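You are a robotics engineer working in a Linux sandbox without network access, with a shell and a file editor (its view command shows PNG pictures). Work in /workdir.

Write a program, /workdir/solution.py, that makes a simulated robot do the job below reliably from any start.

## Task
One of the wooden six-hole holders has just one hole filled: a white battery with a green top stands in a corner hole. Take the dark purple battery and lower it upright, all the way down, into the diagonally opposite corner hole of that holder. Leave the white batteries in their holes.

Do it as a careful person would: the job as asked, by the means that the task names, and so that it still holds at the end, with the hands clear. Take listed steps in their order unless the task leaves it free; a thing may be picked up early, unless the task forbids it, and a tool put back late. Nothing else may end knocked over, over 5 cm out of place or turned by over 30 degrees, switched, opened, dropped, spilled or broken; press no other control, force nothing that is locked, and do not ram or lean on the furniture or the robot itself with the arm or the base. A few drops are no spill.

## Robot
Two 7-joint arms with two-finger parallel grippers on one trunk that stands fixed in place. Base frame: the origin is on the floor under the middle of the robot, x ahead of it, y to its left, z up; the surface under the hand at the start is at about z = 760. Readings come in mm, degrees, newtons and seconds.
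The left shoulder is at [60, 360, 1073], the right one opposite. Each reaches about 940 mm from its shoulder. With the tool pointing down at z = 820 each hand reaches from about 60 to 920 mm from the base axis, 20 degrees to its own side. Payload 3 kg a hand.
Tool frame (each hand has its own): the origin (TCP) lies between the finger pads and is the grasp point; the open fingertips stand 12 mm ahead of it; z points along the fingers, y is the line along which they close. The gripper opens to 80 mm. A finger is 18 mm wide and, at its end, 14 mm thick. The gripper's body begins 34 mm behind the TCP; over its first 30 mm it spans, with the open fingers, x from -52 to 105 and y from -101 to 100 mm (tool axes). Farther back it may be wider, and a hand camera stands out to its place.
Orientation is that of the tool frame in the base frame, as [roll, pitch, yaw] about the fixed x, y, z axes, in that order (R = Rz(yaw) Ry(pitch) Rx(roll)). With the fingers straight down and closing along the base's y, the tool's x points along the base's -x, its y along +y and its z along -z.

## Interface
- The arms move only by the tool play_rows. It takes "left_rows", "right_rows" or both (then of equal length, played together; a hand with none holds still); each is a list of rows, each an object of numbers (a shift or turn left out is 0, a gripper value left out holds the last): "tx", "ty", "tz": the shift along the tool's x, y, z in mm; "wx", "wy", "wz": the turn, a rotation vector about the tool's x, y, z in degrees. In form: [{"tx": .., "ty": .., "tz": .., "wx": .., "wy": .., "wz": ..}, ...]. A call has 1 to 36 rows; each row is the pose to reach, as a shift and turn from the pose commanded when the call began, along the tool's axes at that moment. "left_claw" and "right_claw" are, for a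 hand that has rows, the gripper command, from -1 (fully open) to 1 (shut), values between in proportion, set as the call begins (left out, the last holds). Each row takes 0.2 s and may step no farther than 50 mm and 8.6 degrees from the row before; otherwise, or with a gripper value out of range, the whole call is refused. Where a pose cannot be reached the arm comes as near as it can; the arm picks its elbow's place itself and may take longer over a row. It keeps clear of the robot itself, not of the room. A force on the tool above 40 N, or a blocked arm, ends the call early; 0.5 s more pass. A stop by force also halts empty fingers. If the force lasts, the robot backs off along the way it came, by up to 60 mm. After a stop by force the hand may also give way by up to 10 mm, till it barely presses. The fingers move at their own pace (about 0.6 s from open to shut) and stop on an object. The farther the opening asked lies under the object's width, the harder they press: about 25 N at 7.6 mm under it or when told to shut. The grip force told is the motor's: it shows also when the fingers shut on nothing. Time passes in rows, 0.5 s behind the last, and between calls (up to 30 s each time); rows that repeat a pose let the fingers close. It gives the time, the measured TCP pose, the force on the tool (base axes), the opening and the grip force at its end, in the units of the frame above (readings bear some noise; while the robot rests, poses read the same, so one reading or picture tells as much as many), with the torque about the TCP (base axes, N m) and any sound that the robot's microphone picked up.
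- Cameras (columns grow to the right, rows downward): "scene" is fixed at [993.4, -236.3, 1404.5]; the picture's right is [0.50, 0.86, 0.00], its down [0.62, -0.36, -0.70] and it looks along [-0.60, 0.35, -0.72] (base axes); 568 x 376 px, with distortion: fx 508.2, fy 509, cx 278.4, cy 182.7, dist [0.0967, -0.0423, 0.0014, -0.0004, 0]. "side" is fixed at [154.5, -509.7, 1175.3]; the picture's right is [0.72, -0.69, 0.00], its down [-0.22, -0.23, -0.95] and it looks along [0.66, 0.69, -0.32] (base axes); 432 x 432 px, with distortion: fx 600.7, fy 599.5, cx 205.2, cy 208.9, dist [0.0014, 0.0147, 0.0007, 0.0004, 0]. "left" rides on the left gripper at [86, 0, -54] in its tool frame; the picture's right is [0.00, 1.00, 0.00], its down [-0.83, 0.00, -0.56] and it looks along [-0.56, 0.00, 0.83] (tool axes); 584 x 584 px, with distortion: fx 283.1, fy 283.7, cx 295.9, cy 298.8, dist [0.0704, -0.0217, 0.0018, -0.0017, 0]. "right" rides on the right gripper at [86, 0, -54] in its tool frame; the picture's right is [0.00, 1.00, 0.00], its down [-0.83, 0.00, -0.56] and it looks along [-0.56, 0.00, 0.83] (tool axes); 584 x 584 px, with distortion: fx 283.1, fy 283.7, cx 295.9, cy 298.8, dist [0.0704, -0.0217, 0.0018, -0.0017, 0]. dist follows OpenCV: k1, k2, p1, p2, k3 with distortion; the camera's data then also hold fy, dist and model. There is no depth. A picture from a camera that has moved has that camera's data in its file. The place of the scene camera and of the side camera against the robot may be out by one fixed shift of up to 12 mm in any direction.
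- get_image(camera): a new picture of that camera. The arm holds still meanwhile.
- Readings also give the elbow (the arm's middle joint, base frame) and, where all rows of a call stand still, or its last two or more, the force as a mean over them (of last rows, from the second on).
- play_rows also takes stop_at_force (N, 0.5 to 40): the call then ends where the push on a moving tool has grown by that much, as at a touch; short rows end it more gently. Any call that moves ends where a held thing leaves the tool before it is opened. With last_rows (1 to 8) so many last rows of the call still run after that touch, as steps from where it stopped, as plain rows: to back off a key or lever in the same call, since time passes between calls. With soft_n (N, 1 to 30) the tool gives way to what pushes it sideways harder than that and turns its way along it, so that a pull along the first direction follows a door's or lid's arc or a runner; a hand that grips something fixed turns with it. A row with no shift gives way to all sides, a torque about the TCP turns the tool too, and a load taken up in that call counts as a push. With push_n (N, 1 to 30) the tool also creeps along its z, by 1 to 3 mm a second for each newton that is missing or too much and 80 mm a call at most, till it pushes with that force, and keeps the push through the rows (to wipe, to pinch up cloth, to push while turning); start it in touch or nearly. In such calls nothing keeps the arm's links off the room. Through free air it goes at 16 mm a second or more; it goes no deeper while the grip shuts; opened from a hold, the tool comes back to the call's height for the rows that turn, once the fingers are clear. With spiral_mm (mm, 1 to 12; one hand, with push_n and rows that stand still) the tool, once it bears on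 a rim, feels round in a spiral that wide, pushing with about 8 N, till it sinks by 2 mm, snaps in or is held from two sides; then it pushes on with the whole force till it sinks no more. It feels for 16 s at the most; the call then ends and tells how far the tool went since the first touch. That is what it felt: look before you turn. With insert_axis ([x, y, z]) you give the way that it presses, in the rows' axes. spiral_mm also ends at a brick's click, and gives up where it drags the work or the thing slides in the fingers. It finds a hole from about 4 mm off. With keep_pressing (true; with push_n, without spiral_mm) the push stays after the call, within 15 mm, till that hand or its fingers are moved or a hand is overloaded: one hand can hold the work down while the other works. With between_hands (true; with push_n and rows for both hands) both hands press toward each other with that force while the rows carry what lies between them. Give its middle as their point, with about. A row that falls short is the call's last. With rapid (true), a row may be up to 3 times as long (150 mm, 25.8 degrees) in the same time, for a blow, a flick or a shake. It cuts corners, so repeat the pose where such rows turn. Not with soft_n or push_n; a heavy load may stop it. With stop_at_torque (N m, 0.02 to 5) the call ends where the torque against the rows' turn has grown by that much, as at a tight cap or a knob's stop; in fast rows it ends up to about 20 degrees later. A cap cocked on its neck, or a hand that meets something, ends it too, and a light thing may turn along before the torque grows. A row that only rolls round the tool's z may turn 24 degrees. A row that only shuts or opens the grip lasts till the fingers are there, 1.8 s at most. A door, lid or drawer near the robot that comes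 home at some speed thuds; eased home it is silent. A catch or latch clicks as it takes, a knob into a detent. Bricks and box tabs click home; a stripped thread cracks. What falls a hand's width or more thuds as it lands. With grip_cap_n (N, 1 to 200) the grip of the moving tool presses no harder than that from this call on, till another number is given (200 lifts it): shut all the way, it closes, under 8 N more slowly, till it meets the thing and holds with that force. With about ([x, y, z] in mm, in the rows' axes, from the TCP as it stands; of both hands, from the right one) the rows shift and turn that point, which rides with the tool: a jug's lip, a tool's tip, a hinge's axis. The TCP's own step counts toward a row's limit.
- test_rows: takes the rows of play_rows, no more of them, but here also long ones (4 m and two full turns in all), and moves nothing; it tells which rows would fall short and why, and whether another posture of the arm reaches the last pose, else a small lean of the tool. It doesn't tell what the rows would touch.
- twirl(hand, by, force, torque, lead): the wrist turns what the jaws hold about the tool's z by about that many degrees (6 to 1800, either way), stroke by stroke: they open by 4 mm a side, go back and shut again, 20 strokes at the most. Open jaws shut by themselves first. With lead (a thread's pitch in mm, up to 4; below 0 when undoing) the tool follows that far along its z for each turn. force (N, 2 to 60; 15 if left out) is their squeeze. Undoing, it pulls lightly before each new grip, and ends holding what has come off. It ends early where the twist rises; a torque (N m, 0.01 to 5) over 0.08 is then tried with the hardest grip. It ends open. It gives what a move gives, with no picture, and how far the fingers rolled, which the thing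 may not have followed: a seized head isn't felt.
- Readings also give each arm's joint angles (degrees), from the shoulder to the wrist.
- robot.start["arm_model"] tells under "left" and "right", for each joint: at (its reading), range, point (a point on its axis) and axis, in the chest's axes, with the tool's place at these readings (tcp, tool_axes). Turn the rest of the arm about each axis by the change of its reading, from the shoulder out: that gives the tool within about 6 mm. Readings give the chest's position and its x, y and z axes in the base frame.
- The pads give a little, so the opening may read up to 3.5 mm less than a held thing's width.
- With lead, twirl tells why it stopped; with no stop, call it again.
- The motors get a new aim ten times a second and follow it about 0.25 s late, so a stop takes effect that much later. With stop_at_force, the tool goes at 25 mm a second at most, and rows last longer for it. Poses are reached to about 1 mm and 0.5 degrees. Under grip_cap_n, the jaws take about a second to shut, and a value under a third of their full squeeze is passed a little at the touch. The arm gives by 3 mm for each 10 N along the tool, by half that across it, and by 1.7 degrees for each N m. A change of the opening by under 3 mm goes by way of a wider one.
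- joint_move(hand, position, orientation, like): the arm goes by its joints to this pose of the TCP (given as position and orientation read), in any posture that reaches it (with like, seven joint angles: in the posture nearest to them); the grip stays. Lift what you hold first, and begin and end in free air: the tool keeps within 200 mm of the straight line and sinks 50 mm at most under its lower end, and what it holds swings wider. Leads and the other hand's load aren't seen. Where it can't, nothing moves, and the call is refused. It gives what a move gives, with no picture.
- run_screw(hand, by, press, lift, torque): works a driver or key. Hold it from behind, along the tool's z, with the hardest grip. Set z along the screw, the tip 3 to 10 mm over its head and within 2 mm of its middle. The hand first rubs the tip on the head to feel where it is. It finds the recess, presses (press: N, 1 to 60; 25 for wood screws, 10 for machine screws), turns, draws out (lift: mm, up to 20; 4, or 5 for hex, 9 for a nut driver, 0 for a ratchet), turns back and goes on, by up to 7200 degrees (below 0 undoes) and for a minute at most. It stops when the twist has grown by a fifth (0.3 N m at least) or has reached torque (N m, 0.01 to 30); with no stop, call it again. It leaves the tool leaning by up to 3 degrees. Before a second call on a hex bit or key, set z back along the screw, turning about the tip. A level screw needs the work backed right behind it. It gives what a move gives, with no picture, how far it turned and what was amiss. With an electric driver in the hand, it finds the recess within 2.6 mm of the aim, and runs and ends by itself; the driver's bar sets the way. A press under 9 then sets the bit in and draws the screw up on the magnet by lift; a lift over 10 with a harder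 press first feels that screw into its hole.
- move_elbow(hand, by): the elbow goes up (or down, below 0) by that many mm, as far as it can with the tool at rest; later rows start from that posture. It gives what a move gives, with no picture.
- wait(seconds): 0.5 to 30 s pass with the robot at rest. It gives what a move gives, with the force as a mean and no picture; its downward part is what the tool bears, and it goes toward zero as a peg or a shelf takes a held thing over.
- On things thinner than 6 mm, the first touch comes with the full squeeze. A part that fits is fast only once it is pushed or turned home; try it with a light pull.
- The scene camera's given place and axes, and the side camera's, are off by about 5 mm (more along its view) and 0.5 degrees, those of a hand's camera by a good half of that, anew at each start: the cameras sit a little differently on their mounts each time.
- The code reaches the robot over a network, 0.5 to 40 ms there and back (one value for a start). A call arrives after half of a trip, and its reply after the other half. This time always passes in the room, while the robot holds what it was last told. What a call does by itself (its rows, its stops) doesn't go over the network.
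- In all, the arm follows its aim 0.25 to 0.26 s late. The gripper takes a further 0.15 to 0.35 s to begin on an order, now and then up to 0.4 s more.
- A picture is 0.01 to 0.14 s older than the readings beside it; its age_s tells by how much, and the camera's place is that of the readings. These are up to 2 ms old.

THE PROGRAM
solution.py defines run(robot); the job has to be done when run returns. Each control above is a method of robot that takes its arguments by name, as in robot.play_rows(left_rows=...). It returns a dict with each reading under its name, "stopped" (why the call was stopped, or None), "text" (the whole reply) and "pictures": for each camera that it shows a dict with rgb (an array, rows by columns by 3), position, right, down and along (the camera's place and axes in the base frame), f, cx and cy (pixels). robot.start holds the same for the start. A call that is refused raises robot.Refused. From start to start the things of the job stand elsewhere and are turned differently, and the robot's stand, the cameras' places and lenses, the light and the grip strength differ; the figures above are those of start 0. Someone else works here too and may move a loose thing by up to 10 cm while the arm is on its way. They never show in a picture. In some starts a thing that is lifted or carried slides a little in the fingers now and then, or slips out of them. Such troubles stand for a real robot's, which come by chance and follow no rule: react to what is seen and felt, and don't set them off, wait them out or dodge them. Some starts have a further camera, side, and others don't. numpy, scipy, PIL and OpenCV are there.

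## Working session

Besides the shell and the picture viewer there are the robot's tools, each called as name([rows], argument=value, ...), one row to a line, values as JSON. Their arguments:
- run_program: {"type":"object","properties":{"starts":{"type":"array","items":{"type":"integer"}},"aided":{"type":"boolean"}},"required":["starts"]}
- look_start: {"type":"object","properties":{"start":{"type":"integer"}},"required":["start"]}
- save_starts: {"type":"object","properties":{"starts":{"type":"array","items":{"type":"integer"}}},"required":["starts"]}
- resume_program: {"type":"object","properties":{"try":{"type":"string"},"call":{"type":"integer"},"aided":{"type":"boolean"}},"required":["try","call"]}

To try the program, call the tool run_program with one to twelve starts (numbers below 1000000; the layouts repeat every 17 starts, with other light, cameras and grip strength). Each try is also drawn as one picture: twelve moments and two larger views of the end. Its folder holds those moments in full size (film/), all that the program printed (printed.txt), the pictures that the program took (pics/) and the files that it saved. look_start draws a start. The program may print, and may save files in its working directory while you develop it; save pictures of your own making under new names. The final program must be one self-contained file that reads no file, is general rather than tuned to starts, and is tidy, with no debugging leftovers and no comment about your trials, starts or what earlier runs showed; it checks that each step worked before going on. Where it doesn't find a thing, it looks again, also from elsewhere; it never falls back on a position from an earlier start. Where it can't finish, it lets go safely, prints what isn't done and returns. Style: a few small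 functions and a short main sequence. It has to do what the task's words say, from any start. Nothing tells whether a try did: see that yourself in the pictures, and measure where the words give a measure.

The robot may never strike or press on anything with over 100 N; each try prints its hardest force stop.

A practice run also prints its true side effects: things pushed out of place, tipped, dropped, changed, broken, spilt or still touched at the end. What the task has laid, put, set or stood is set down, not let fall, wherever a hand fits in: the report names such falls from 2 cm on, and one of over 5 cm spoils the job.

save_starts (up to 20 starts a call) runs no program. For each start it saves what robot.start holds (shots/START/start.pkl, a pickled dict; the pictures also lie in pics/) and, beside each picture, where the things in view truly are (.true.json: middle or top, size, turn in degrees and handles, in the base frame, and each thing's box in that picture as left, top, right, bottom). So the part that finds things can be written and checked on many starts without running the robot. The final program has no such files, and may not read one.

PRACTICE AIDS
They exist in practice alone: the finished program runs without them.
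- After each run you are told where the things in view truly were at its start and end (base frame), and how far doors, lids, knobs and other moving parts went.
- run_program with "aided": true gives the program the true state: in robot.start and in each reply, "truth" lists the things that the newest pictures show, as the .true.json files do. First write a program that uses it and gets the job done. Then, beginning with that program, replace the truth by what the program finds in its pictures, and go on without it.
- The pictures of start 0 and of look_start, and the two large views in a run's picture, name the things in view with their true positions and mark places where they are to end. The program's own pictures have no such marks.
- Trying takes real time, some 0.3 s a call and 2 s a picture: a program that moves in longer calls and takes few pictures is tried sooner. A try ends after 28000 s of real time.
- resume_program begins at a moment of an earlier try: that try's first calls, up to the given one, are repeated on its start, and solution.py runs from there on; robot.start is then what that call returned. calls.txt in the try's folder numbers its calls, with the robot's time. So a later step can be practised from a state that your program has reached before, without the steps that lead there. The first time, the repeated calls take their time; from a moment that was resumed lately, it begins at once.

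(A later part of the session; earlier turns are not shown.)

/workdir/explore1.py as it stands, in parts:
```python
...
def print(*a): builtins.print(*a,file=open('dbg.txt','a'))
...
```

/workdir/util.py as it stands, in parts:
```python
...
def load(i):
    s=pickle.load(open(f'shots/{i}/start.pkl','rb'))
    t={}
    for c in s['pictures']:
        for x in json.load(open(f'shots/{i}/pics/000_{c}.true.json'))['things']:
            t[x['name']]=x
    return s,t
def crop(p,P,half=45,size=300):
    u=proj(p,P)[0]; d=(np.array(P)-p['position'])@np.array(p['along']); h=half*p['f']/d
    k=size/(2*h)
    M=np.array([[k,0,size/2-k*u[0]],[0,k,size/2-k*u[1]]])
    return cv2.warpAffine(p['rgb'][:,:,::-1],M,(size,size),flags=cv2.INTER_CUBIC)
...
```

View /workdir/runs/016_start763244/film.png

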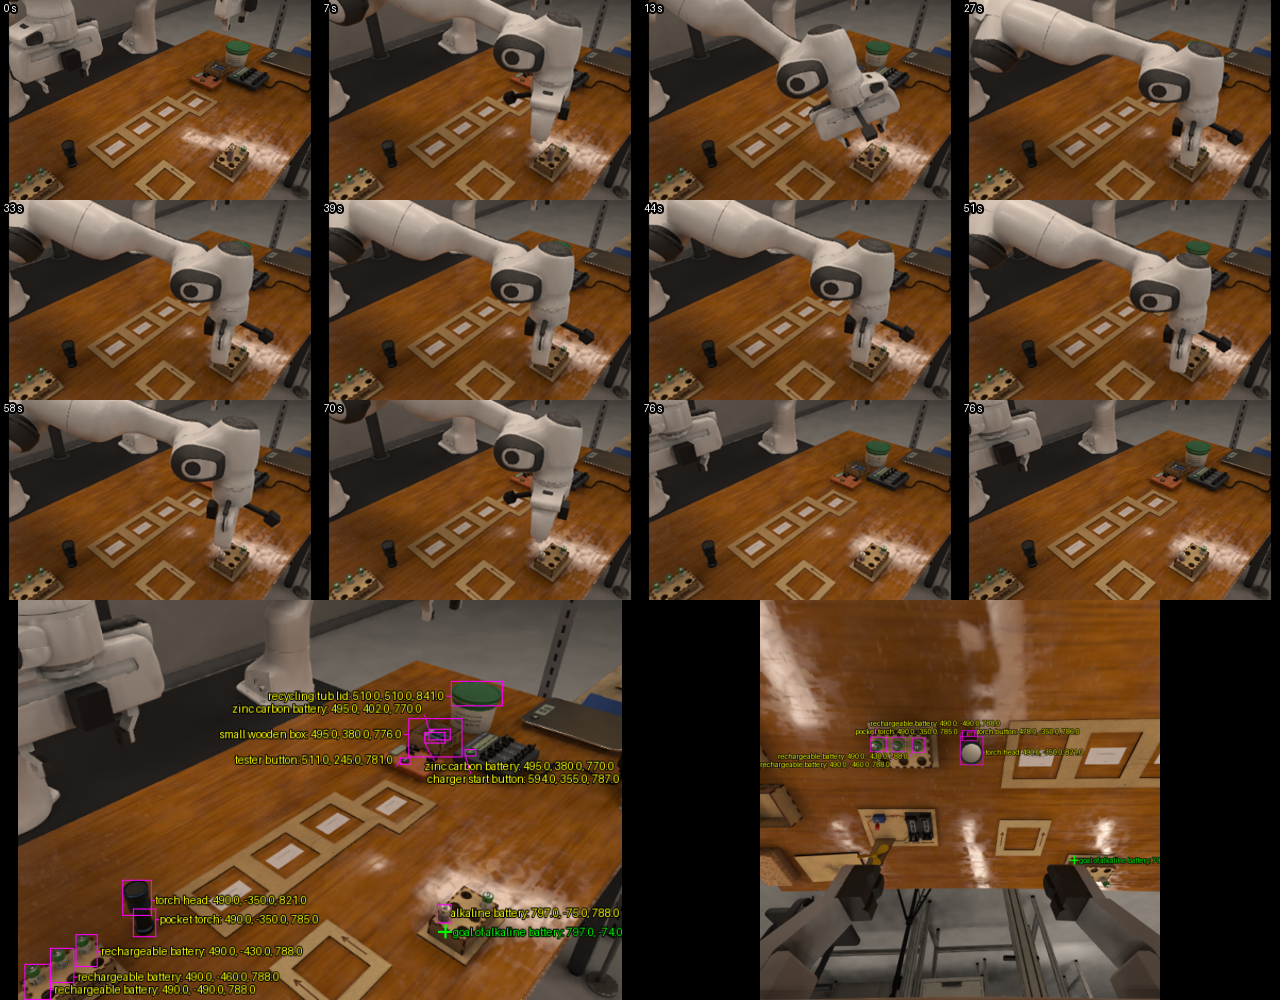

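```bash
cd /workdir && cat > fin.py <<'E'
import sys,glob,json,numpy as np
from PIL import Image, ImageDraw
tiles=[]
for d in sorted(glob.glob(f'runs/{sys.argv[1]}_*')):
    js=[j for j in sorted(glob.glob(d+'/pics/*.json')) if '/000_' not in j]
    z=[json.load(open(j))['position'][2] for j in js]
    rel=np.round(np.array(z[6:-4])-z[5],1)
    print(d[9:],'camera height over the grip height at each look while holding:',rel.tolist())
    im=Image.open(js[-3][:-4]+'png').crop((132,130,452,450)); ImageDraw.Draw(im).text((4,4),d[9:],fill='yellow'); tiles.append(im)
m=Image.new('RGB',(320*4,320*((len(tiles)+3)//4)))
for i,t in enumerate(tiles): m.paste(t,(320*(i%4),320*(i//4)))
m.save('v/final.png')
E
python fin.py 016
```

```text
start106566 camera height over the grip height at each look while holding: [5.0, 6.0]
start217679 camera height over the grip height at each look while holding: [5.1, 6.0, 5.6, 5.5, 5.3, 6.8]
start328792 camera height over the grip height at each look while holding: [6.1, 6.1]
start439905 camera height over the grip height at each look while holding: [6.1, 6.6]
start51001 camera height over the grip height at each look while holding: [5.3, 6.5]
start541018 camera height over the grip height at each look while holding: [5.8, 4.8, 5.3]
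start62114 camera height over the grip height at each look while holding: [5.5, 6.2, 5.6, 5.6, 6.0, 5.8]
start652131 camera height over the grip height at each look while holding: [5.9, 6.4, 5.2, -0.3, 5.2, 6.8]
start73227 camera height over the grip height at each look while holding: [5.8, 6.9, 5.5, -0.4, 6.1]
start763244 camera height over the grip height at each look while holding: [4.8, 6.6, 0.1, 5.6, 5.7, -0.1, 7.4, 5.9, 6.0, 7.0]
start84340 camera height over the grip height at each look while holding: [4.9, 6.0, 6.2]
start95453 camera height over the grip height at each look while holding: [6.4, 6.3]
```

View /workdir/v/final.png

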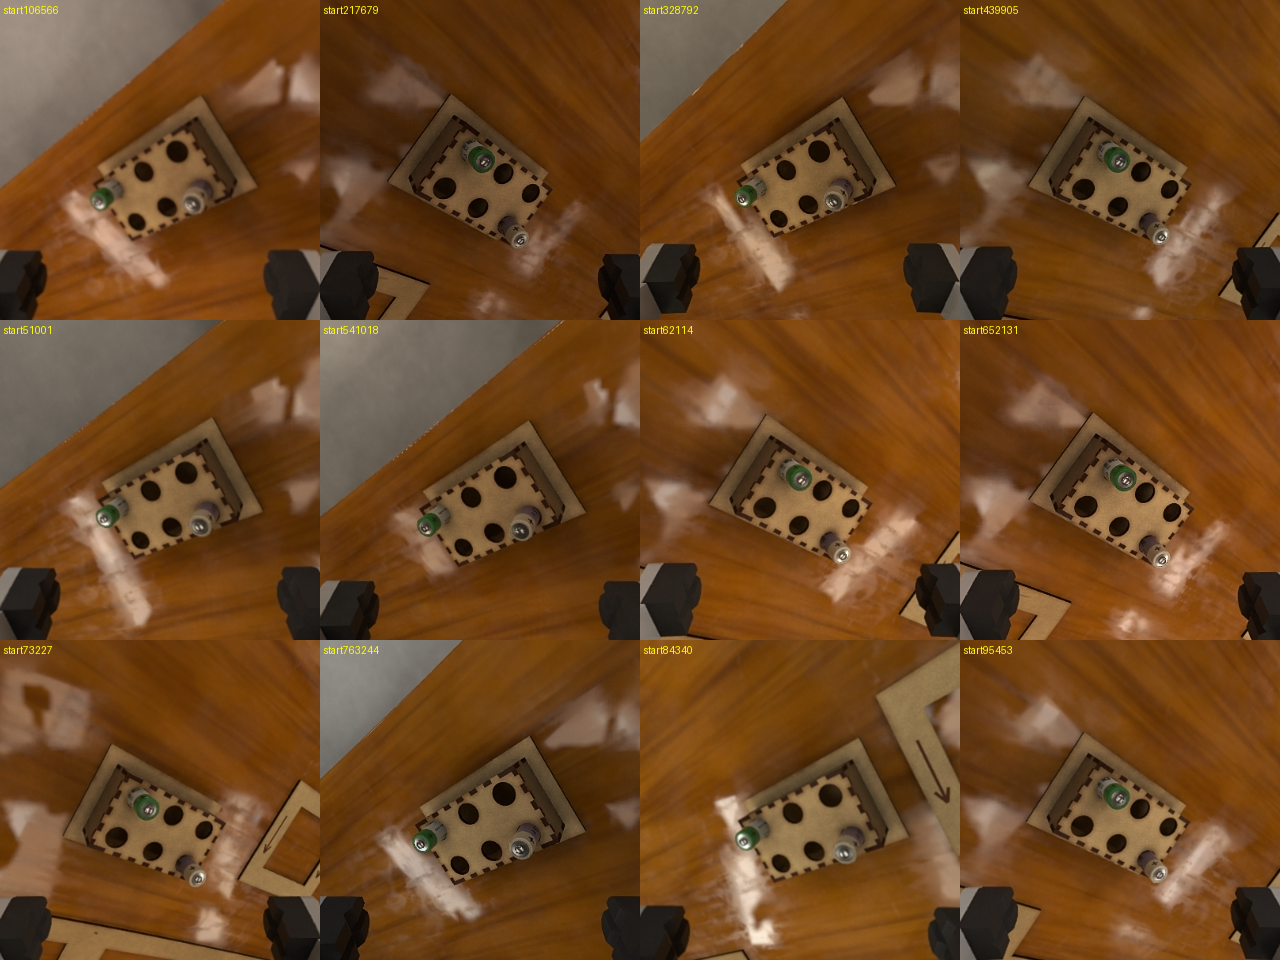

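run_program(starts=[7001,7002,7003,7004,7005,7006,7007,7008,7009,7010,7011,7012])

```text
start 7001: the program ran to its end; ended at 113 s after 72 calls; force stops 0; side effects: none; picture: runs/017_start7001/film.png
truly, at the start (base frame, mm): alkaline battery middle [878.0, -13.0, 816.0], turned -90.0 degrees; wooden battery holder front right hole top [862.0, -25.0, 763.0], turned -90.0 degrees; tester button middle [561.0, 295.0, 781.0], slid to -0.0 (shut 0.0, open 2.0); tester first spring contact middle [551.0, 335.0, 787.0], slid to -0.0 (shut 0.0, open 4.0); battery tester middle [565.0, 315.0, 777.0], turned -90.0 degrees; first label left end middle [617.0, 198.0, 760.0], turned to -0.0 degrees (shut -150.0, open 150.0); torch head middle [540.0, -300.0, 821.0], turned -90.0 degrees; paper label middle [617.0, 176.0, 760.0], turned -90.0 degrees; first label right end middle [617.0, 154.0, 760.0], turned to -0.0 degrees (shut -150.0, open 150.0); second label left end middle [574.0, 82.0, 760.0], turned to -0.0 degrees (shut -150.0, open 150.0); zinc carbon battery middle [545.0, 408.0, 770.0], turned 90.0 degrees; torch button middle [528.0, -300.0, 786.0], slid to -0.0 (shut 0.0, open 2.0); charger start button middle [644.0, 405.0, 787.0], slid to -0.0 (shut 0.0, open 2.0); paper label middle [574.0, 60.0, 760.0], turned -90.0 degrees; pocket torch middle [540.0, -300.0, 785.0], turned -90.0 degrees; small wooden box middle [545.0, 430.0, 776.0], turned -90.0 degrees
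truly, at the end (base frame, mm): alkaline battery middle [862.0, -25.0, 788.0], turned -90.0 degrees; wooden battery holder front right hole top [862.0, -25.0, 763.0], turned -90.0 degrees; torch head middle [540.0, -300.0, 821.0], turned -90.0 degrees; rechargeable battery middle [540.0, -380.0, 788.0], turned 10.0 degrees; rechargeable battery middle [540.0, -410.0, 788.0], turned 80.0 degrees; tester first spring contact middle [551.0, 335.0, 787.0], slid to -0.0 (shut 0.0, open 4.0); torch button middle [528.0, -300.0, 786.0], slid to -0.0 (shut 0.0, open 2.0); rechargeable battery middle [540.0, -440.0, 788.0], turned 150.0 degrees; pocket torch middle [540.0, -300.0, 785.0], turned -90.0 degrees; tester button middle [561.0, 295.0, 781.0], slid to -0.0 (shut 0.0, open 2.0); zinc carbon battery middle [545.0, 408.0, 770.0], turned 90.0 degrees; rechargeables rack middle [555.0, -410.0, 775.0], turned -90.0 degrees; battery tester middle [565.0, 315.0, 777.0], turned -90.0 degrees; small wooden box middle [545.0, 430.0, 776.0], turned -90.0 degrees; zinc carbon battery middle [545.0, 430.0, 770.0], turned -90.0 degrees; recycling tub lid middle [560.0, 560.0, 841.0], turned -90.0 degrees
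truly, parts that move: tester button slides from 0 (shut) to 2 (open) mm: -0 at the start, -0 to -0 on the way, -0 at the end; tester first spring contact slides from 0 (shut) to 4 (open) mm: -0 at the start, -0 to -0 on the way, -0 at the end; first label left end turns from -150 (shut) to 150 (open) degrees: -0 at the start, -0 to -0 on the way, -0 at the end; first label right end turns from -150 (shut) to 150 (open) degrees: -0 at the start, -0 to -0 on the way, -0 at the end; second label left end turns from -150 (shut) to 150 (open) degrees: -0 at the start, -0 to -0 on the way, -0 at the end; torch button slides from 0 (shut) to 2 (open) mm: -0 at the start, -0 to -0 on the way, -0 at the end; charger start button slides from 0 (shut) to 2 (open) mm: -0 at the start, -0 to -0 on the way, -0 at the end; fourth label right end turns from -150 (shut) to 150 (open) degrees: -0 at the start, -0 to -0 on the way, -0 at the end
Done: the purple battery is seated in the corner opposite the green-topped one.

start 7002: the program ran to its end; ended at 66 s after 43 calls; force stops 0; side effects: none; picture: runs/017_start7002/film.png
truly, at the start (base frame, mm): alkaline battery middle [728.0, 90.0, 816.0], turned -90.0 degrees; wooden battery holder front right hole top [712.0, 78.0, 763.0], turned -90.0 degrees; tester first spring contact middle [501.0, 335.0, 787.0], slid to -0.0 (shut 0.0, open 4.0); torch head middle [490.0, -300.0, 821.0], turned -90.0 degrees; tester button middle [511.0, 295.0, 781.0], slid to -0.0 (shut 0.0, open 2.0); battery tester middle [515.0, 315.0, 777.0], turned -90.0 degrees; zinc carbon battery middle [495.0, 408.0, 770.0], turned 90.0 degrees; torch button middle [478.0, -300.0, 786.0], slid to -0.0 (shut 0.0,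 open 2.0); pocket torch middle [490.0, -300.0, 785.0], turned -90.0 degrees; fourth label right end middle [527.0, -201.0, 760.0], turned to -0.0 degrees (shut -150.0, open 150.0); small wooden box middle [495.0, 430.0, 776.0], turned -90.0 degrees; zinc carbon battery middle [495.0, 430.0, 770.0], turned -90.0 degrees; paper label middle [527.0, -178.0, 760.0], turned -90.0 degrees; fourth label left end middle [527.0, -156.0, 760.0], turned to -0.0 degrees (shut -150.0, open 150.0); zinc carbon battery middle [495.0, 452.0, 770.0], turned -90.0 degrees; charger start button middle [594.0, 405.0, 787.0], slid to -0.0 (shut 0.0, open 2.0)
truly, at the end (base frame, mm): alkaline battery middle [711.0, 78.0, 788.0], turned -90.0 degrees; wooden battery holder front right hole top [711.0, 78.0, 763.0], turned -90.0 degrees; torch head middle [490.0, -300.0, 821.0], turned -90.0 degrees; rechargeable battery middle [490.0, -380.0, 788.0], turned 10.0 degrees; rechargeable battery middle [490.0, -410.0, 788.0], turned 80.0 degrees; torch button middle [478.0, -300.0, 786.0], slid to -0.0 (shut 0.0, open 2.0); rechargeable battery middle [490.0, -440.0, 788.0], turned 150.0 degrees; pocket torch middle [490.0, -300.0, 785.0], turned -90.0 degrees; tester button middle [511.0, 295.0, 781.0], slid to -0.0 (shut 0.0, open 2.0); rechargeables rack middle [505.0, -410.0, 775.0], turned -90.0 degrees; battery tester middle [515.0, 315.0, 777.0], turned -90.0 degrees; small wooden box middle [495.0, 430.0, 776.0], turned -90.0 degrees; recycling tub lid middle [510.0, 560.0, 841.0], turned -90.0 degrees; zinc carbon battery middle [495.0, 430.0, 770.0], turned -90.0 degrees; charger start button middle [594.0, 405.0, 787.0], slid to -0.0 (shut 0.0, open 2.0); zinc carbon battery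 middle [495.0, 452.0, 770.0], turned -90.0 degrees
truly, parts that move: tester first spring contact slides from 0 (shut) to 4 (open) mm: -0 at the start, -0 to -0 on the way, -0 at the end; tester button slides from 0 (shut) to 2 (open) mm: -0 at the start, -0 to -0 on the way, -0 at the end; torch button slides from 0 (shut) to 2 (open) mm: -0 at the start, -0 to -0 on the way, -0 at the end; fourth label right end turns from -150 (shut) to 150 (open) degrees: -0 at the start, -0 to -0 on the way, -0 at the end; fourth label left end turns from -150 (shut) to 150 (open) degrees: -0 at the start, -0 to -0 on the way, -0 at the end; charger start button slides from 0 (shut) to 2 (open) mm: -0 at the start, -0 to -0 on the way, -0 at the end; first label right end turns from -150 (shut) to 150 (open) degrees: -0 at the start, -0 to -0 on the way, -0 at the end; first label left end turns from -150 (shut) to 150 (open) degrees: -0 at the start, -0 to -0 on the way, -0 at the end
Done: the purple battery is seated in the corner opposite the green-topped one.

start 7003: the program ran to its end; ended at 64 s after 41 calls; force stops 0; side effects: none; picture: runs/017_start7003/film.png
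truly, at the start (base frame, mm): alkaline battery middle [723.0, 115.0, 816.0], turned -37.0 degrees; wooden battery holder front right hole top [712.0, 124.0, 763.0], turned -90.0 degrees; tester first spring contact middle [501.0, 335.0, 787.0], slid to -0.0 (shut 0.0, open 4.0); charger start button middle [594.0, 405.0, 787.0], slid to -0.0 (shut 0.0, open 2.0); recycling tub lid middle [510.0, 560.0, 841.0], turned -90.0 degrees; torch head middle [490.0, -300.0, 821.0], turned -90.0 degrees; zinc carbon battery middle [495.0, 408.0, 770.0], turned 90.0 degrees; small wooden box middle [495.0, 430.0, 776.0], turned -90.0 degrees; zinc carbon battery middle [495.0, 430.0, 770.0], turned -90.0 degrees; zinc carbon battery middle [495.0, 452.0, 770.0], turned -90.0 degrees; charger third spring contact middle [628.0, 435.0, 793.0], slid to -0.0 (shut 0.0, open 4.0); tester button middle [511.0, 295.0, 781.0], slid to -0.0 (shut 0.0, open 2.0); battery tester middle [515.0, 315.0, 777.0], turned -90.0 degrees; fourth label right end middle [527.0, -201.0, 760.0], turned to -0.0 degrees (shut -150.0, open 150.0); charger second spring contact middle [628.0, 465.0, 793.0], slid to -0.0 (shut 0.0, open 4.0); paper label middle [527.0, -178.0, 760.0], turned -90.0 degrees
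truly, at the end (base frame, mm): alkaline battery middle [713.0, 124.0, 788.0], turned -35.0 degrees; wooden battery holder front right hole top [712.0, 124.0, 763.0], turned -90.0 degrees; torch head middle [490.0, -300.0, 821.0], turned -90.0 degrees; rechargeable battery middle [490.0, -380.0, 788.0], turned 10.0 degrees; rechargeable battery middle [490.0, -410.0, 788.0], turned 80.0 degrees; torch button middle [478.0, -300.0, 786.0], slid to -0.0 (shut 0.0, open 2.0); rechargeable battery middle [490.0, -440.0, 788.0], turned 150.0 degrees; pocket torch middle [490.0, -300.0, 785.0], turned -90.0 degrees; tester button middle [511.0, 295.0, 781.0], slid to -0.0 (shut 0.0, open 2.0); rechargeables rack middle [505.0, -410.0, 775.0], turned -90.0 degrees; battery tester middle [515.0, 315.0, 777.0], turned -90.0 degrees; small wooden box middle [495.0, 430.0, 776.0], turned -90.0 degrees; recycling tub lid middle [510.0, 560.0, 841.0], turned -90.0 degrees; zinc carbon battery middle [495.0, 430.0, 770.0], turned -90.0 degrees; charger start button middle [594.0, 405.0, 787.0], slid to -0.0 (shut 0.0, open 2.0); zinc carbon battery middle [495.0, 452.0, 770.0], turned -90.0 degrees
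truly, parts that move: tester first spring contact slides from 0 (shut) to 4 (open) mm: -0 at the start, -0 to -0 on the way, -0 at the end; charger start button slides from 0 (shut) to 2 (open) mm: -0 at the start, -0 to -0 on the way, -0 at the end; charger third spring contact slides from 0 (shut) to 4 (open) mm: -0 at the start, -0 to -0 on the way, -0 at the end; tester button slides from 0 (shut) to 2 (open) mm: -0 at the start, -0 to -0 on the way, -0 at the end; fourth label right end turns from -150 (shut) to 150 (open) degrees: -0 at the start, -0 to -0 on the way, -0 at the end; charger second spring contact slides from 0 (shut) to 4 (open) mm: -0 at the start, -0 to -0 on the way, -0 at the end; charger first spring contact slides from 0 (shut) to 4 (open) mm: -0 at the start, -0 to -0 on the way, -0 at the end; first label right end turns from -150 (shut) to 150 (open) degrees: -0 at the start, -0 to -0 on the way, -0 at the end
Done: the purple battery is seated in the corner opposite the green-topped one.

start 7004: the program ran to its end; ended at 61 s after 39 calls; force stops 0; side effects: none; picture: runs/017_start7004/film.png
truly, at the start (base frame, mm): alkaline battery middle [696.0, -13.0, 816.0], turned -90.0 degrees; wooden battery holder front right hole top [680.0, -25.0, 763.0], turned -90.0 degrees; torch head middle [490.0, -300.0, 821.0], turned -90.0 degrees; pocket torch middle [490.0, -300.0, 785.0], turned -90.0 degrees; fourth label right end middle [527.0, -201.0, 760.0], turned to -0.0 degrees (shut -150.0, open 150.0); tester button middle [511.0, 295.0, 781.0], slid to -0.0 (shut 0.0, open 2.0); tester first spring contact middle [501.0, 335.0, 787.0], slid to -0.0 (shut 0.0, open 4.0); paper label middle [527.0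, -178.0, 760.0], turned -90.0 degrees; rechargeable battery middle [490.0, -380.0, 788.0], turned 10.0 degrees; fourth label left end middle [527.0, -156.0, 760.0], turned to -0.0 degrees (shut -150.0, open 150.0); battery tester middle [515.0, 315.0, 777.0], turned -90.0 degrees; rechargeable battery middle [490.0, -410.0, 788.0], turned 80.0 degrees; motor rig first spring contact middle [654.0, -392.0, 775.0], slid to -0.0 (shut 0.0, open 4.0); first label left end middle [567.0, 198.0, 760.0], turned to -0.0 degrees (shut -150.0, open 150.0); rechargeables rack middle [505.0, -410.0, 775.0], turned -90.0 degrees; paper label middle [567.0, 176.0, 760.0], turned -90.0 degrees
truly, at the end (base frame, mm): alkaline battery middle [680.0, -25.0, 788.0], turned -90.0 degrees; wooden battery holder front right hole top [679.0, -25.0, 763.0], turned -90.0 degrees; torch head middle [490.0, -300.0, 821.0], turned -90.0 degrees; rechargeable battery middle [490.0, -380.0, 788.0], turned 10.0 degrees; tester first spring contact middle [501.0, 335.0, 787.0], slid to -0.0 (shut 0.0, open 4.0); rechargeable battery middle [490.0, -410.0, 788.0], turned 80.0 degrees; torch button middle [478.0, -300.0, 786.0], slid to -0.0 (shut 0.0, open 2.0); rechargeable battery middle [490.0, -440.0, 788.0], turned 150.0 degrees; pocket torch middle [490.0, -300.0, 785.0], turned -90.0 degrees; tester button middle [511.0, 295.0, 781.0], slid to -0.0 (shut 0.0, open 2.0); zinc carbon battery middle [495.0, 408.0, 770.0], turned 90.0 degrees; rechargeables rack middle [505.0, -410.0, 775.0], turned -90.0 degrees; battery tester middle [515.0, 315.0, 777.0], turned -90.0 degrees; small wooden box middle [495.0, 430.0, 776.0], turned -90.0 degrees; recycling tub lid middle [510.0, 560.0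, 841.0], turned -90.0 degrees; zinc carbon battery middle [495.0, 430.0, 770.0], turned -90.0 degrees
truly, parts that move: fourth label right end turns from -150 (shut) to 150 (open) degrees: -0 at the start, -0 to -0 on the way, -0 at the end; tester button slides from 0 (shut) to 2 (open) mm: -0 at the start, -0 to -0 on the way, -0 at the end; tester first spring contact slides from 0 (shut) to 4 (open) mm: -0 at the start, -0 to -0 on the way, -0 at the end; fourth label left end turns from -150 (shut) to 150 (open) degrees: -0 at the start, -0 to -0 on the way, -0 at the end; motor rig first spring contact slides from 0 (shut) to 4 (open) mm: -0 at the start, -0 to -0 on the way, -0 at the end; first label left end turns from -150 (shut) to 150 (open) degrees: -0 at the start, -0 to -0 on the way, -0 at the end; third label left end turns from -150 (shut) to 150 (open) degrees: -0 at the start, -0 to -0 on the way, -0 at the end; third label right end turns from -150 (shut) to 150 (open) degrees: -0 at the start, -0 to -0 on the way, -0 at the end
Done: the purple battery is seated in the corner opposite the green-topped one.

start 7005: the program ran to its end; ended at 63 s after 39 calls; force stops 0; side effects: none; picture: runs/017_start7005/film.png
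truly, at the start (base frame, mm): alkaline battery middle [840.0, -13.0, 816.0], turned -90.0 degrees; wooden battery holder front right hole top [824.0, -25.0, 763.0], turned -90.0 degrees; torch head middle [490.0, -300.0, 821.0], turned -90.0 degrees; tester button middle [511.0, 295.0, 781.0], slid to -0.0 (shut 0.0, open 2.0); charger fourth spring contact middle [628.0, 405.0, 793.0], slid to -0.0 (shut 0.0, open 4.0); tester first spring contact middle [501.0, 335.0, 787.0], slid to -0.0 (shut 0.0, open 4.0); charger start button middle [594.0, 405.0, 787.0], slid to -0.0 (shut 0.0, open 2.0); battery tester middle [515.0, 315.0, 777.0], turned -90.0 degrees; first label left end middle [567.0, 198.0, 760.0], turned to -0.0 degrees (shut -150.0, open 150.0); charger third spring contact middle [628.0, 435.0, 793.0], slid to -0.0 (shut 0.0, open 4.0); paper label middle [567.0, 176.0, 760.0], turned -90.0 degrees; first label right end middle [567.0, 154.0, 760.0], turned to -0.0 degrees (shut -150.0, open 150.0); torch button middle [478.0, -300.0, 786.0], slid to -0.0 (shut 0.0, open 2.0); charger second spring contact middle [628.0, 465.0, 793.0], slid to -0.0 (shut 0.0, open 4.0); pocket torch middle [490.0, -300.0, 785.0], turned -90.0 degrees; battery charger middle [630.0, 450.0, 780.0], turned -90.0 degrees
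truly, at the end (base frame, mm): alkaline battery middle [823.0, -24.0, 788.0], turned -91.0 degrees; wooden battery holder front right hole top [823.0, -25.0, 763.0], turned -90.0 degrees; torch head middle [490.0, -300.0, 821.0], turned -90.0 degrees; rechargeable battery middle [490.0, -380.0, 788.0], turned 10.0 degrees; rechargeable battery middle [490.0, -410.0, 788.0], turned 80.0 degrees; tester first spring contact middle [501.0, 335.0, 787.0], slid to -0.0 (shut 0.0, open 4.0); torch button middle [478.0, -300.0, 786.0], slid to -0.0 (shut 0.0, open 2.0); rechargeable battery middle [490.0, -440.0, 788.0], turned 150.0 degrees; pocket torch middle [490.0, -300.0, 785.0], turned -90.0 degrees; tester button middle [511.0, 295.0, 781.0], slid to -0.0 (shut 0.0, open 2.0); rechargeables rack middle [505.0, -410.0, 775.0], turned -90.0 degrees; battery tester middle [515.0, 315.0, 777.0], turned -90.0 degrees; zinc carbon battery middle [495.0, 408.0, 770.0], turned 90.0 degrees; small wooden box middle [495.0, 430.0, 776.0], turned -90.0 degrees; recycling tub lid middle [510.0, 560.0, 841.0], turned -90.0 degrees; zinc carbon battery middle [495.0, 430.0, 770.0], turned -90.0 degrees
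truly, parts that move: tester button slides from 0 (shut) to 2 (open) mm: -0 at the start, -0 to -0 on the way, -0 at the end; charger fourth spring contact slides from 0 (shut) to 4 (open) mm: -0 at the start, -0 to -0 on the way, -0 at the end; tester first spring contact slides from 0 (shut) to 4 (open) mm: -0 at the start, -0 to -0 on the way, -0 at the end; charger start button slides from 0 (shut) to 2 (open) mm: -0 at the start, -0 to -0 on the way, -0 at the end; first label left end turns from -150 (shut) to 150 (open) degrees: -0 at the start, -0 to -0 on the way, -0 at the end; charger third spring contact slides from 0 (shut) to 4 (open) mm: -0 at the start, -0 to -0 on the way, -0 at the end; first label right end turns from -150 (shut) to 150 (open) degrees: -0 at the start, -0 to -0 on the way, -0 at the end; torch button slides from 0 (shut) to 2 (open) mm: -0 at the start, -0 to -0 on the way, -0 at the end
Done: the purple battery is seated in the corner opposite the green-topped one.

start 7006: the program ran to its end; ended at 72 s after 55 calls; force stops 0; side effects: none; picture: runs/017_start7006/film.png
truly, at the start (base frame, mm): alkaline battery middle [713.0, 94.0, 816.0], turned -91.0 degrees; wooden battery holder front right hole top [712.0, 80.0, 763.0], turned -90.0 degrees; tester first spring contact middle [501.0, 335.0, 787.0], slid to -0.0 (shut 0.0, open 4.0); tester button middle [511.0, 295.0, 781.0], slid to -0.0 (shut 0.0, open 2.0); charger fourth spring contact middle [628.0, 405.0, 793.0], slid to -0.0 (shut 0.0, open 4.0); charger start button middle [594.0, 405.0, 787.0], slid to -0.0 (shut 0.0, open 2.0); battery tester middle [515.0, 315.0, 777.0], turned -90.0 degrees; charger third spring contact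 middle [628.0, 435.0, 793.0], slid to -0.0 (shut 0.0, open 4.0); torch head middle [490.0, -300.0, 821.0], turned -90.0 degrees; charger second spring contact middle [628.0, 465.0, 793.0], slid to -0.0 (shut 0.0, open 4.0); zinc carbon battery middle [495.0, 408.0, 770.0], turned 90.0 degrees; first label left end middle [567.0, 198.0, 760.0], turned to -0.0 degrees (shut -150.0, open 150.0); battery charger middle [630.0, 450.0, 780.0], turned -90.0 degrees; small wooden box middle [495.0, 430.0, 776.0], turned -90.0 degrees; zinc carbon battery middle [495.0, 430.0, 770.0], turned -90.0 degrees; paper label middle [567.0, 176.0, 760.0], turned -90.0 degrees
truly, at the end (base frame, mm): alkaline battery middle [711.0, 80.0, 788.0], turned -92.0 degrees; wooden battery holder front right hole top [712.0, 80.0, 763.0], turned -90.0 degrees; torch head middle [490.0, -300.0, 821.0], turned -90.0 degrees; rechargeable battery middle [490.0, -380.0, 788.0], turned 10.0 degrees; rechargeable battery middle [490.0, -410.0, 788.0], turned 80.0 degrees; torch button middle [478.0, -300.0, 786.0], slid to -0.0 (shut 0.0, open 2.0); rechargeable battery middle [490.0, -440.0, 788.0], turned 150.0 degrees; pocket torch middle [490.0, -300.0, 785.0], turned -90.0 degrees; tester button middle [511.0, 295.0, 781.0], slid to -0.0 (shut 0.0, open 2.0); rechargeables rack middle [505.0, -410.0, 775.0], turned -90.0 degrees; battery tester middle [515.0, 315.0, 777.0], turned -90.0 degrees; small wooden box middle [495.0, 430.0, 776.0], turned -90.0 degrees; zinc carbon battery middle [495.0, 430.0, 770.0], turned -90.0 degrees; recycling tub lid middle [510.0, 560.0, 841.0], turned -90.0 degrees; charger start button middle [594.0, 405.0, 787.0], slid to -0.0 (shut 0.0, open 2.0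); zinc carbon battery middle [495.0, 452.0, 770.0], turned -90.0 degrees
truly, parts that move: tester first spring contact slides from 0 (shut) to 4 (open) mm: -0 at the start, -0 to -0 on the way, -0 at the end; tester button slides from 0 (shut) to 2 (open) mm: -0 at the start, -0 to -0 on the way, -0 at the end; charger fourth spring contact slides from 0 (shut) to 4 (open) mm: -0 at the start, -0 to -0 on the way, -0 at the end; charger start button slides from 0 (shut) to 2 (open) mm: -0 at the start, -0 to -0 on the way, -0 at the end; charger third spring contact slides from 0 (shut) to 4 (open) mm: -0 at the start, -0 to -0 on the way, -0 at the end; charger second spring contact slides from 0 (shut) to 4 (open) mm: -0 at the start, -0 to -0 on the way, -0 at the end; first label left end turns from -150 (shut) to 150 (open) degrees: -0 at the start, -0 to -0 on the way, -0 at the end; first label right end turns from -150 (shut) to 150 (open) degrees: -0 at the start, -0 to -0 on the way, -0 at the end
Done: the purple battery is seated in the corner opposite the green-topped one.

start 7007: the program ran to its end; ended at 73 s after 49 calls; force stops 0; side effects: none; picture: runs/017_start7007/film.png
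truly, at the start (base frame, mm): alkaline battery middle [728.0, -58.0, 816.0], turned -90.0 degrees; wooden battery holder front right hole top [712.0, -70.0, 763.0], turned -90.0 degrees; torch head middle [490.0, -300.0, 821.0], turned -90.0 degrees; rechargeable battery middle [490.0, -380.0, 788.0], turned 10.0 degrees; rechargeable battery middle [490.0, -410.0, 788.0], turned 80.0 degrees; torch button middle [478.0, -300.0, 786.0], slid to -0.0 (shut 0.0, open 2.0); pocket torch middle [490.0, -300.0, 785.0], turned -90.0 degrees; rechargeable battery middle [490.0, -440.0, 788.0], turned 150.0 degrees; rechargeables rack middle [505.0, -410.0, 775.0], turned -90.0 degrees; motor switch middle [655.0, -483.0, 795.0], turned to -0.0 degrees (shut 0.0, open 34.0); propeller middle [708.0, -490.0, 826.0], turned to -0.0 degrees (shut 0.0, open 360.0); first label right end middle [567.0, 154.0, 760.0], turned to -0.0 degrees (shut -150.0, open 150.0); paper label middle [567.0, 176.0, 760.0], turned -90.0 degrees; first label left end middle [567.0, 198.0, 760.0], turned to -0.0 degrees (shut -150.0, open 150.0); fourth label right end middle [527.0, -201.0, 760.0], turned to -0.0 degrees (shut -150.0, open 150.0); tester button middle [511.0, 295.0, 781.0], slid to -0.0 (shut 0.0, open 2.0)
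truly, at the end (base frame, mm): alkaline battery middle [712.0, -71.0, 788.0], turned -92.0 degrees; wooden battery holder front right hole top [712.0, -70.0, 763.0], turned -90.0 degrees; torch head middle [490.0, -300.0, 821.0], turned -90.0 degrees; rechargeable battery middle [490.0, -380.0, 788.0], turned 10.0 degrees; tester first spring contact middle [501.0, 335.0, 787.0], slid to -0.0 (shut 0.0, open 4.0); rechargeable battery middle [490.0, -410.0, 788.0], turned 80.0 degrees; torch button middle [478.0, -300.0, 786.0], slid to -0.0 (shut 0.0, open 2.0); rechargeable battery middle [490.0, -440.0, 788.0], turned 150.0 degrees; tester button middle [511.0, 295.0, 781.0], slid to -0.0 (shut 0.0, open 2.0); pocket torch middle [490.0, -300.0, 785.0], turned -90.0 degrees; zinc carbon battery middle [495.0, 408.0, 770.0], turned 90.0 degrees; rechargeables rack middle [505.0, -410.0, 775.0], turned -90.0 degrees; battery tester middle [515.0, 315.0, 777.0], turned -90.0 degrees; small wooden box middle [495.0, 430.0, 776.0], turned -90.0 degrees; recycling tub lid middle [510.0, 560.0, 841.0], turned -90.0 degrees; zinc carbon battery middle [495.0, 430.0, 770.0], turned -90.0 degrees
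truly, parts that move: torch button slides from 0 (shut) to 2 (open) mm: -0 at the start, -0 to -0 on the way, -0 at the end; motor switch turns from 0 (shut) to 34 (open) degrees: -0 at the start, -0 to -0 on the way, -0 at the end; propeller turns from 0 (shut) to 360 (open) degrees: -0 at the start, -0 to -0 on the way, -0 at the end; first label right end turns from -150 (shut) to 150 (open) degrees: -0 at the start, -0 to -0 on the way, -0 at the end; first label left end turns from -150 (shut) to 150 (open) degrees: -0 at the start, -0 to -0 on the way, -0 at the end; fourth label right end turns from -150 (shut) to 150 (open) degrees: -0 at the start, -0 to -0 on the way, -0 at the end; tester button slides from 0 (shut) to 2 (open) mm: -0 at the start, -0 to -0 on the way, -0 at the end; tester first spring contact slides from 0 (shut) to 4 (open) mm: -0 at the start, -0 to -0 on the way, -0 at the end
Done: the purple battery is seated in the corner opposite the green-topped one.

start 7008: the program ran to its end; ended at 61 s after 39 calls; force stops 0; side effects: none; picture: runs/017_start7008/film.png
truly, at the start (base frame, mm): alkaline battery middle [689.0, 37.0, 816.0], turned -90.0 degrees; wooden battery holder front right hole top [673.0, 25.0, 763.0], turned -90.0 degrees; torch head middle [490.0, -250.0, 821.0], turned -90.0 degrees; torch button middle [478.0, -250.0, 786.0], slid to -0.0 (shut 0.0, open 2.0); pocket torch middle [490.0, -250.0, 785.0], turned -90.0 degrees; rechargeable battery middle [490.0, -330.0, 788.0], turned 10.0 degrees; rechargeable battery middle [490.0, -360.0, 788.0], turned 80.0 degrees; fourth label right end middle [527.0, -151.0, 760.0], turned to -0.0 degrees (shut -150.0, open 150.0); paper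 label middle [527.0, -128.0, 760.0], turned -90.0 degrees; rechargeables rack middle [505.0, -360.0, 775.0], turned -90.0 degrees; rechargeable battery middle [490.0, -390.0, 788.0], turned 150.0 degrees; fourth label left end middle [527.0, -106.0, 760.0], turned to -0.0 degrees (shut -150.0, open 150.0); first label right end middle [567.0, 203.0, 760.0], turned to -0.0 degrees (shut -150.0, open 150.0); paper label middle [567.0, 226.0, 760.0], turned -90.0 degrees; first label left end middle [567.0, 248.0, 760.0], turned to -0.0 degrees (shut -150.0, open 150.0); second label left end middle [524.0, 132.0, 760.0], turned to -0.0 degrees (shut -150.0, open 150.0)
truly, at the end (base frame, mm): alkaline battery middle [672.0, 26.0, 788.0], turned -90.0 degrees; wooden battery holder front right hole top [672.0, 25.0, 763.0], turned -91.0 degrees; torch head middle [490.0, -250.0, 821.0], turned -90.0 degrees; rechargeable battery middle [490.0, -360.0, 788.0], turned 80.0 degrees; rechargeable battery middle [490.0, -330.0, 788.0], turned 10.0 degrees; rechargeable battery middle [490.0, -390.0, 788.0], turned 150.0 degrees; tester button middle [511.0, 345.0, 781.0], slid to -0.0 (shut 0.0, open 2.0); battery tester middle [515.0, 365.0, 777.0], turned -90.0 degrees; rechargeables rack middle [505.0, -360.0, 775.0], turned -90.0 degrees; torch button middle [478.0, -250.0, 786.0], slid to -0.0 (shut 0.0, open 2.0); pocket torch middle [490.0, -250.0, 785.0], turned -90.0 degrees; charger start button middle [594.0, 455.0, 787.0], slid to -0.0 (shut 0.0, open 2.0); small wooden box middle [495.0, 480.0, 776.0], turned -90.0 degrees; zinc carbon battery middle [495.0, 480.0, 770.0], turned -90.0 degrees; zinc carbon battery middle [495.0, 502.0, 770.0], turned -90.0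 degrees; motor switch middle [655.0, -434.0, 795.0], turned to -0.0 degrees (shut 0.0, open 34.0)
truly, parts that move: torch button slides from 0 (shut) to 2 (open) mm: -0 at the start, -0 to -0 on the way, -0 at the end; fourth label right end turns from -150 (shut) to 150 (open) degrees: -0 at the start, -0 to -0 on the way, -0 at the end; fourth label left end turns from -150 (shut) to 150 (open) degrees: -0 at the start, -0 to -0 on the way, -0 at the end; first label right end turns from -150 (shut) to 150 (open) degrees: -0 at the start, -0 to -0 on the way, -0 at the end; first label left end turns from -150 (shut) to 150 (open) degrees: -0 at the start, -0 to -0 on the way, -0 at the end; second label left end turns from -150 (shut) to 150 (open) degrees: -0 at the start, -0 to -0 on the way, -0 at the end; motor switch turns from 0 (shut) to 34 (open) degrees: -0 at the start, -0 to -0 on the way, -0 at the end; propeller turns from 0 (shut) to 360 (open) degrees: -0 at the start, -0 to -0 on the way, -0 at the end
Done: the purple battery is seated in the corner opposite the green-topped one.

start 7009: the program ran to its end; ended at 64 s after 41 calls; force stops 0; side effects: none; picture: runs/017_start7009/film.png
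truly, at the start (base frame, mm): alkaline battery middle [728.0, 206.0, 816.0], turned -90.0 degrees; wooden battery holder front right hole top [712.0, 194.0, 763.0], turned -90.0 degrees; tester button middle [511.0, 345.0, 781.0], slid to -0.0 (shut 0.0, open 2.0); tester first spring contact middle [501.0, 385.0, 787.0], slid to -0.0 (shut 0.0, open 4.0); third label right end middle [524.0, -33.0, 760.0], turned to -0.0 degrees (shut -150.0, open 150.0); fourth label left end middle [527.0, -106.0, 760.0], turned to -0.0 degrees (shut -150.0, open 150.0); paper label middle [524.0, -10.0, 760.0], turned -90.0 degrees; battery tester middle [515.0, 365.0, 777.0], turned -90.0 degrees; torch head middle [490.0, -250.0, 821.0], turned -90.0 degrees; paper label middle [527.0, -128.0, 760.0], turned -90.0 degrees; third label left end middle [524.0, 12.0, 760.0], turned to -0.0 degrees (shut -150.0, open 150.0); fourth label right end middle [527.0, -151.0, 760.0], turned to -0.0 degrees (shut -150.0, open 150.0); long wooden template middle [546.0, 50.0, 761.0], turned -90.0 degrees; first label left end middle [567.0, 248.0, 760.0], turned to -0.0 degrees (shut -150.0, open 150.0); paper label middle [567.0, 226.0, 760.0], turned -90.0 degrees; first label right end middle [567.0, 204.0, 760.0], turned to -0.0 degrees (shut -150.0, open 150.0)
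truly, at the end (base frame, mm): alkaline battery middle [711.0, 195.0, 788.0], turned -90.0 degrees; wooden battery holder front right hole top [711.0, 194.0, 763.0], turned -90.0 degrees; torch head middle [490.0, -250.0, 821.0], turned -90.0 degrees; rechargeable battery middle [490.0, -360.0, 788.0], turned 80.0 degrees; rechargeable battery middle [490.0, -330.0, 788.0], turned 10.0 degrees; rechargeable battery middle [490.0, -390.0, 788.0], turned 150.0 degrees; tester button middle [511.0, 345.0, 781.0], slid to -0.0 (shut 0.0, open 2.0); rechargeables rack middle [505.0, -360.0, 775.0], turned -90.0 degrees; battery tester middle [515.0, 365.0, 777.0], turned -90.0 degrees; torch button middle [478.0, -250.0, 786.0], slid to -0.0 (shut 0.0, open 2.0); pocket torch middle [490.0, -250.0, 785.0], turned -90.0 degrees; charger start button middle [594.0, 455.0, 787.0], slid to -0.0 (shut 0.0, open 2.0); small wooden box middle [495.0, 480.0, 776.0], turned -90.0 degrees; zinc carbon battery middle [495.0, 480.0, 770.0], turned -90.0 degrees; zinc carbon battery middle [495.0, 502.0, 770.0], turned -90.0 degrees; motor switch middle [655.0, -433.0, 795.0], turned to -0.0 degrees (shut 0.0, open 34.0)
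truly, parts that move: tester button slides from 0 (shut) to 2 (open) mm: -0 at the start, -0 to -0 on the way, -0 at the end; tester first spring contact slides from 0 (shut) to 4 (open) mm: -0 at the start, -0 to -0 on the way, -0 at the end; third label right end turns from -150 (shut) to 150 (open) degrees: -0 at the start, -0 to -0 on the way, -0 at the end; fourth label left end turns from -150 (shut) to 150 (open) degrees: -0 at the start, -0 to -0 on the way, -0 at the end; third label left end turns from -150 (shut) to 150 (open) degrees: -0 at the start, -0 to -0 on the way, -0 at the end; fourth label right end turns from -150 (shut) to 150 (open) degrees: -0 at the start, -0 to -0 on the way, -0 at the end; first label left end turns from -150 (shut) to 150 (open) degrees: -0 at the start, -0 to -0 on the way, -0 at the end; first label right end turns from -150 (shut) to 150 (open) degrees: -0 at the start, -0 to -0 on the way, -0 at the end
Done: the purple battery is seated in the corner opposite the green-topped one.

start 7010: the program ran to its end; ended at 62 s after 35 calls; force stops 0; side effects: none; picture: runs/017_start7010/film.png
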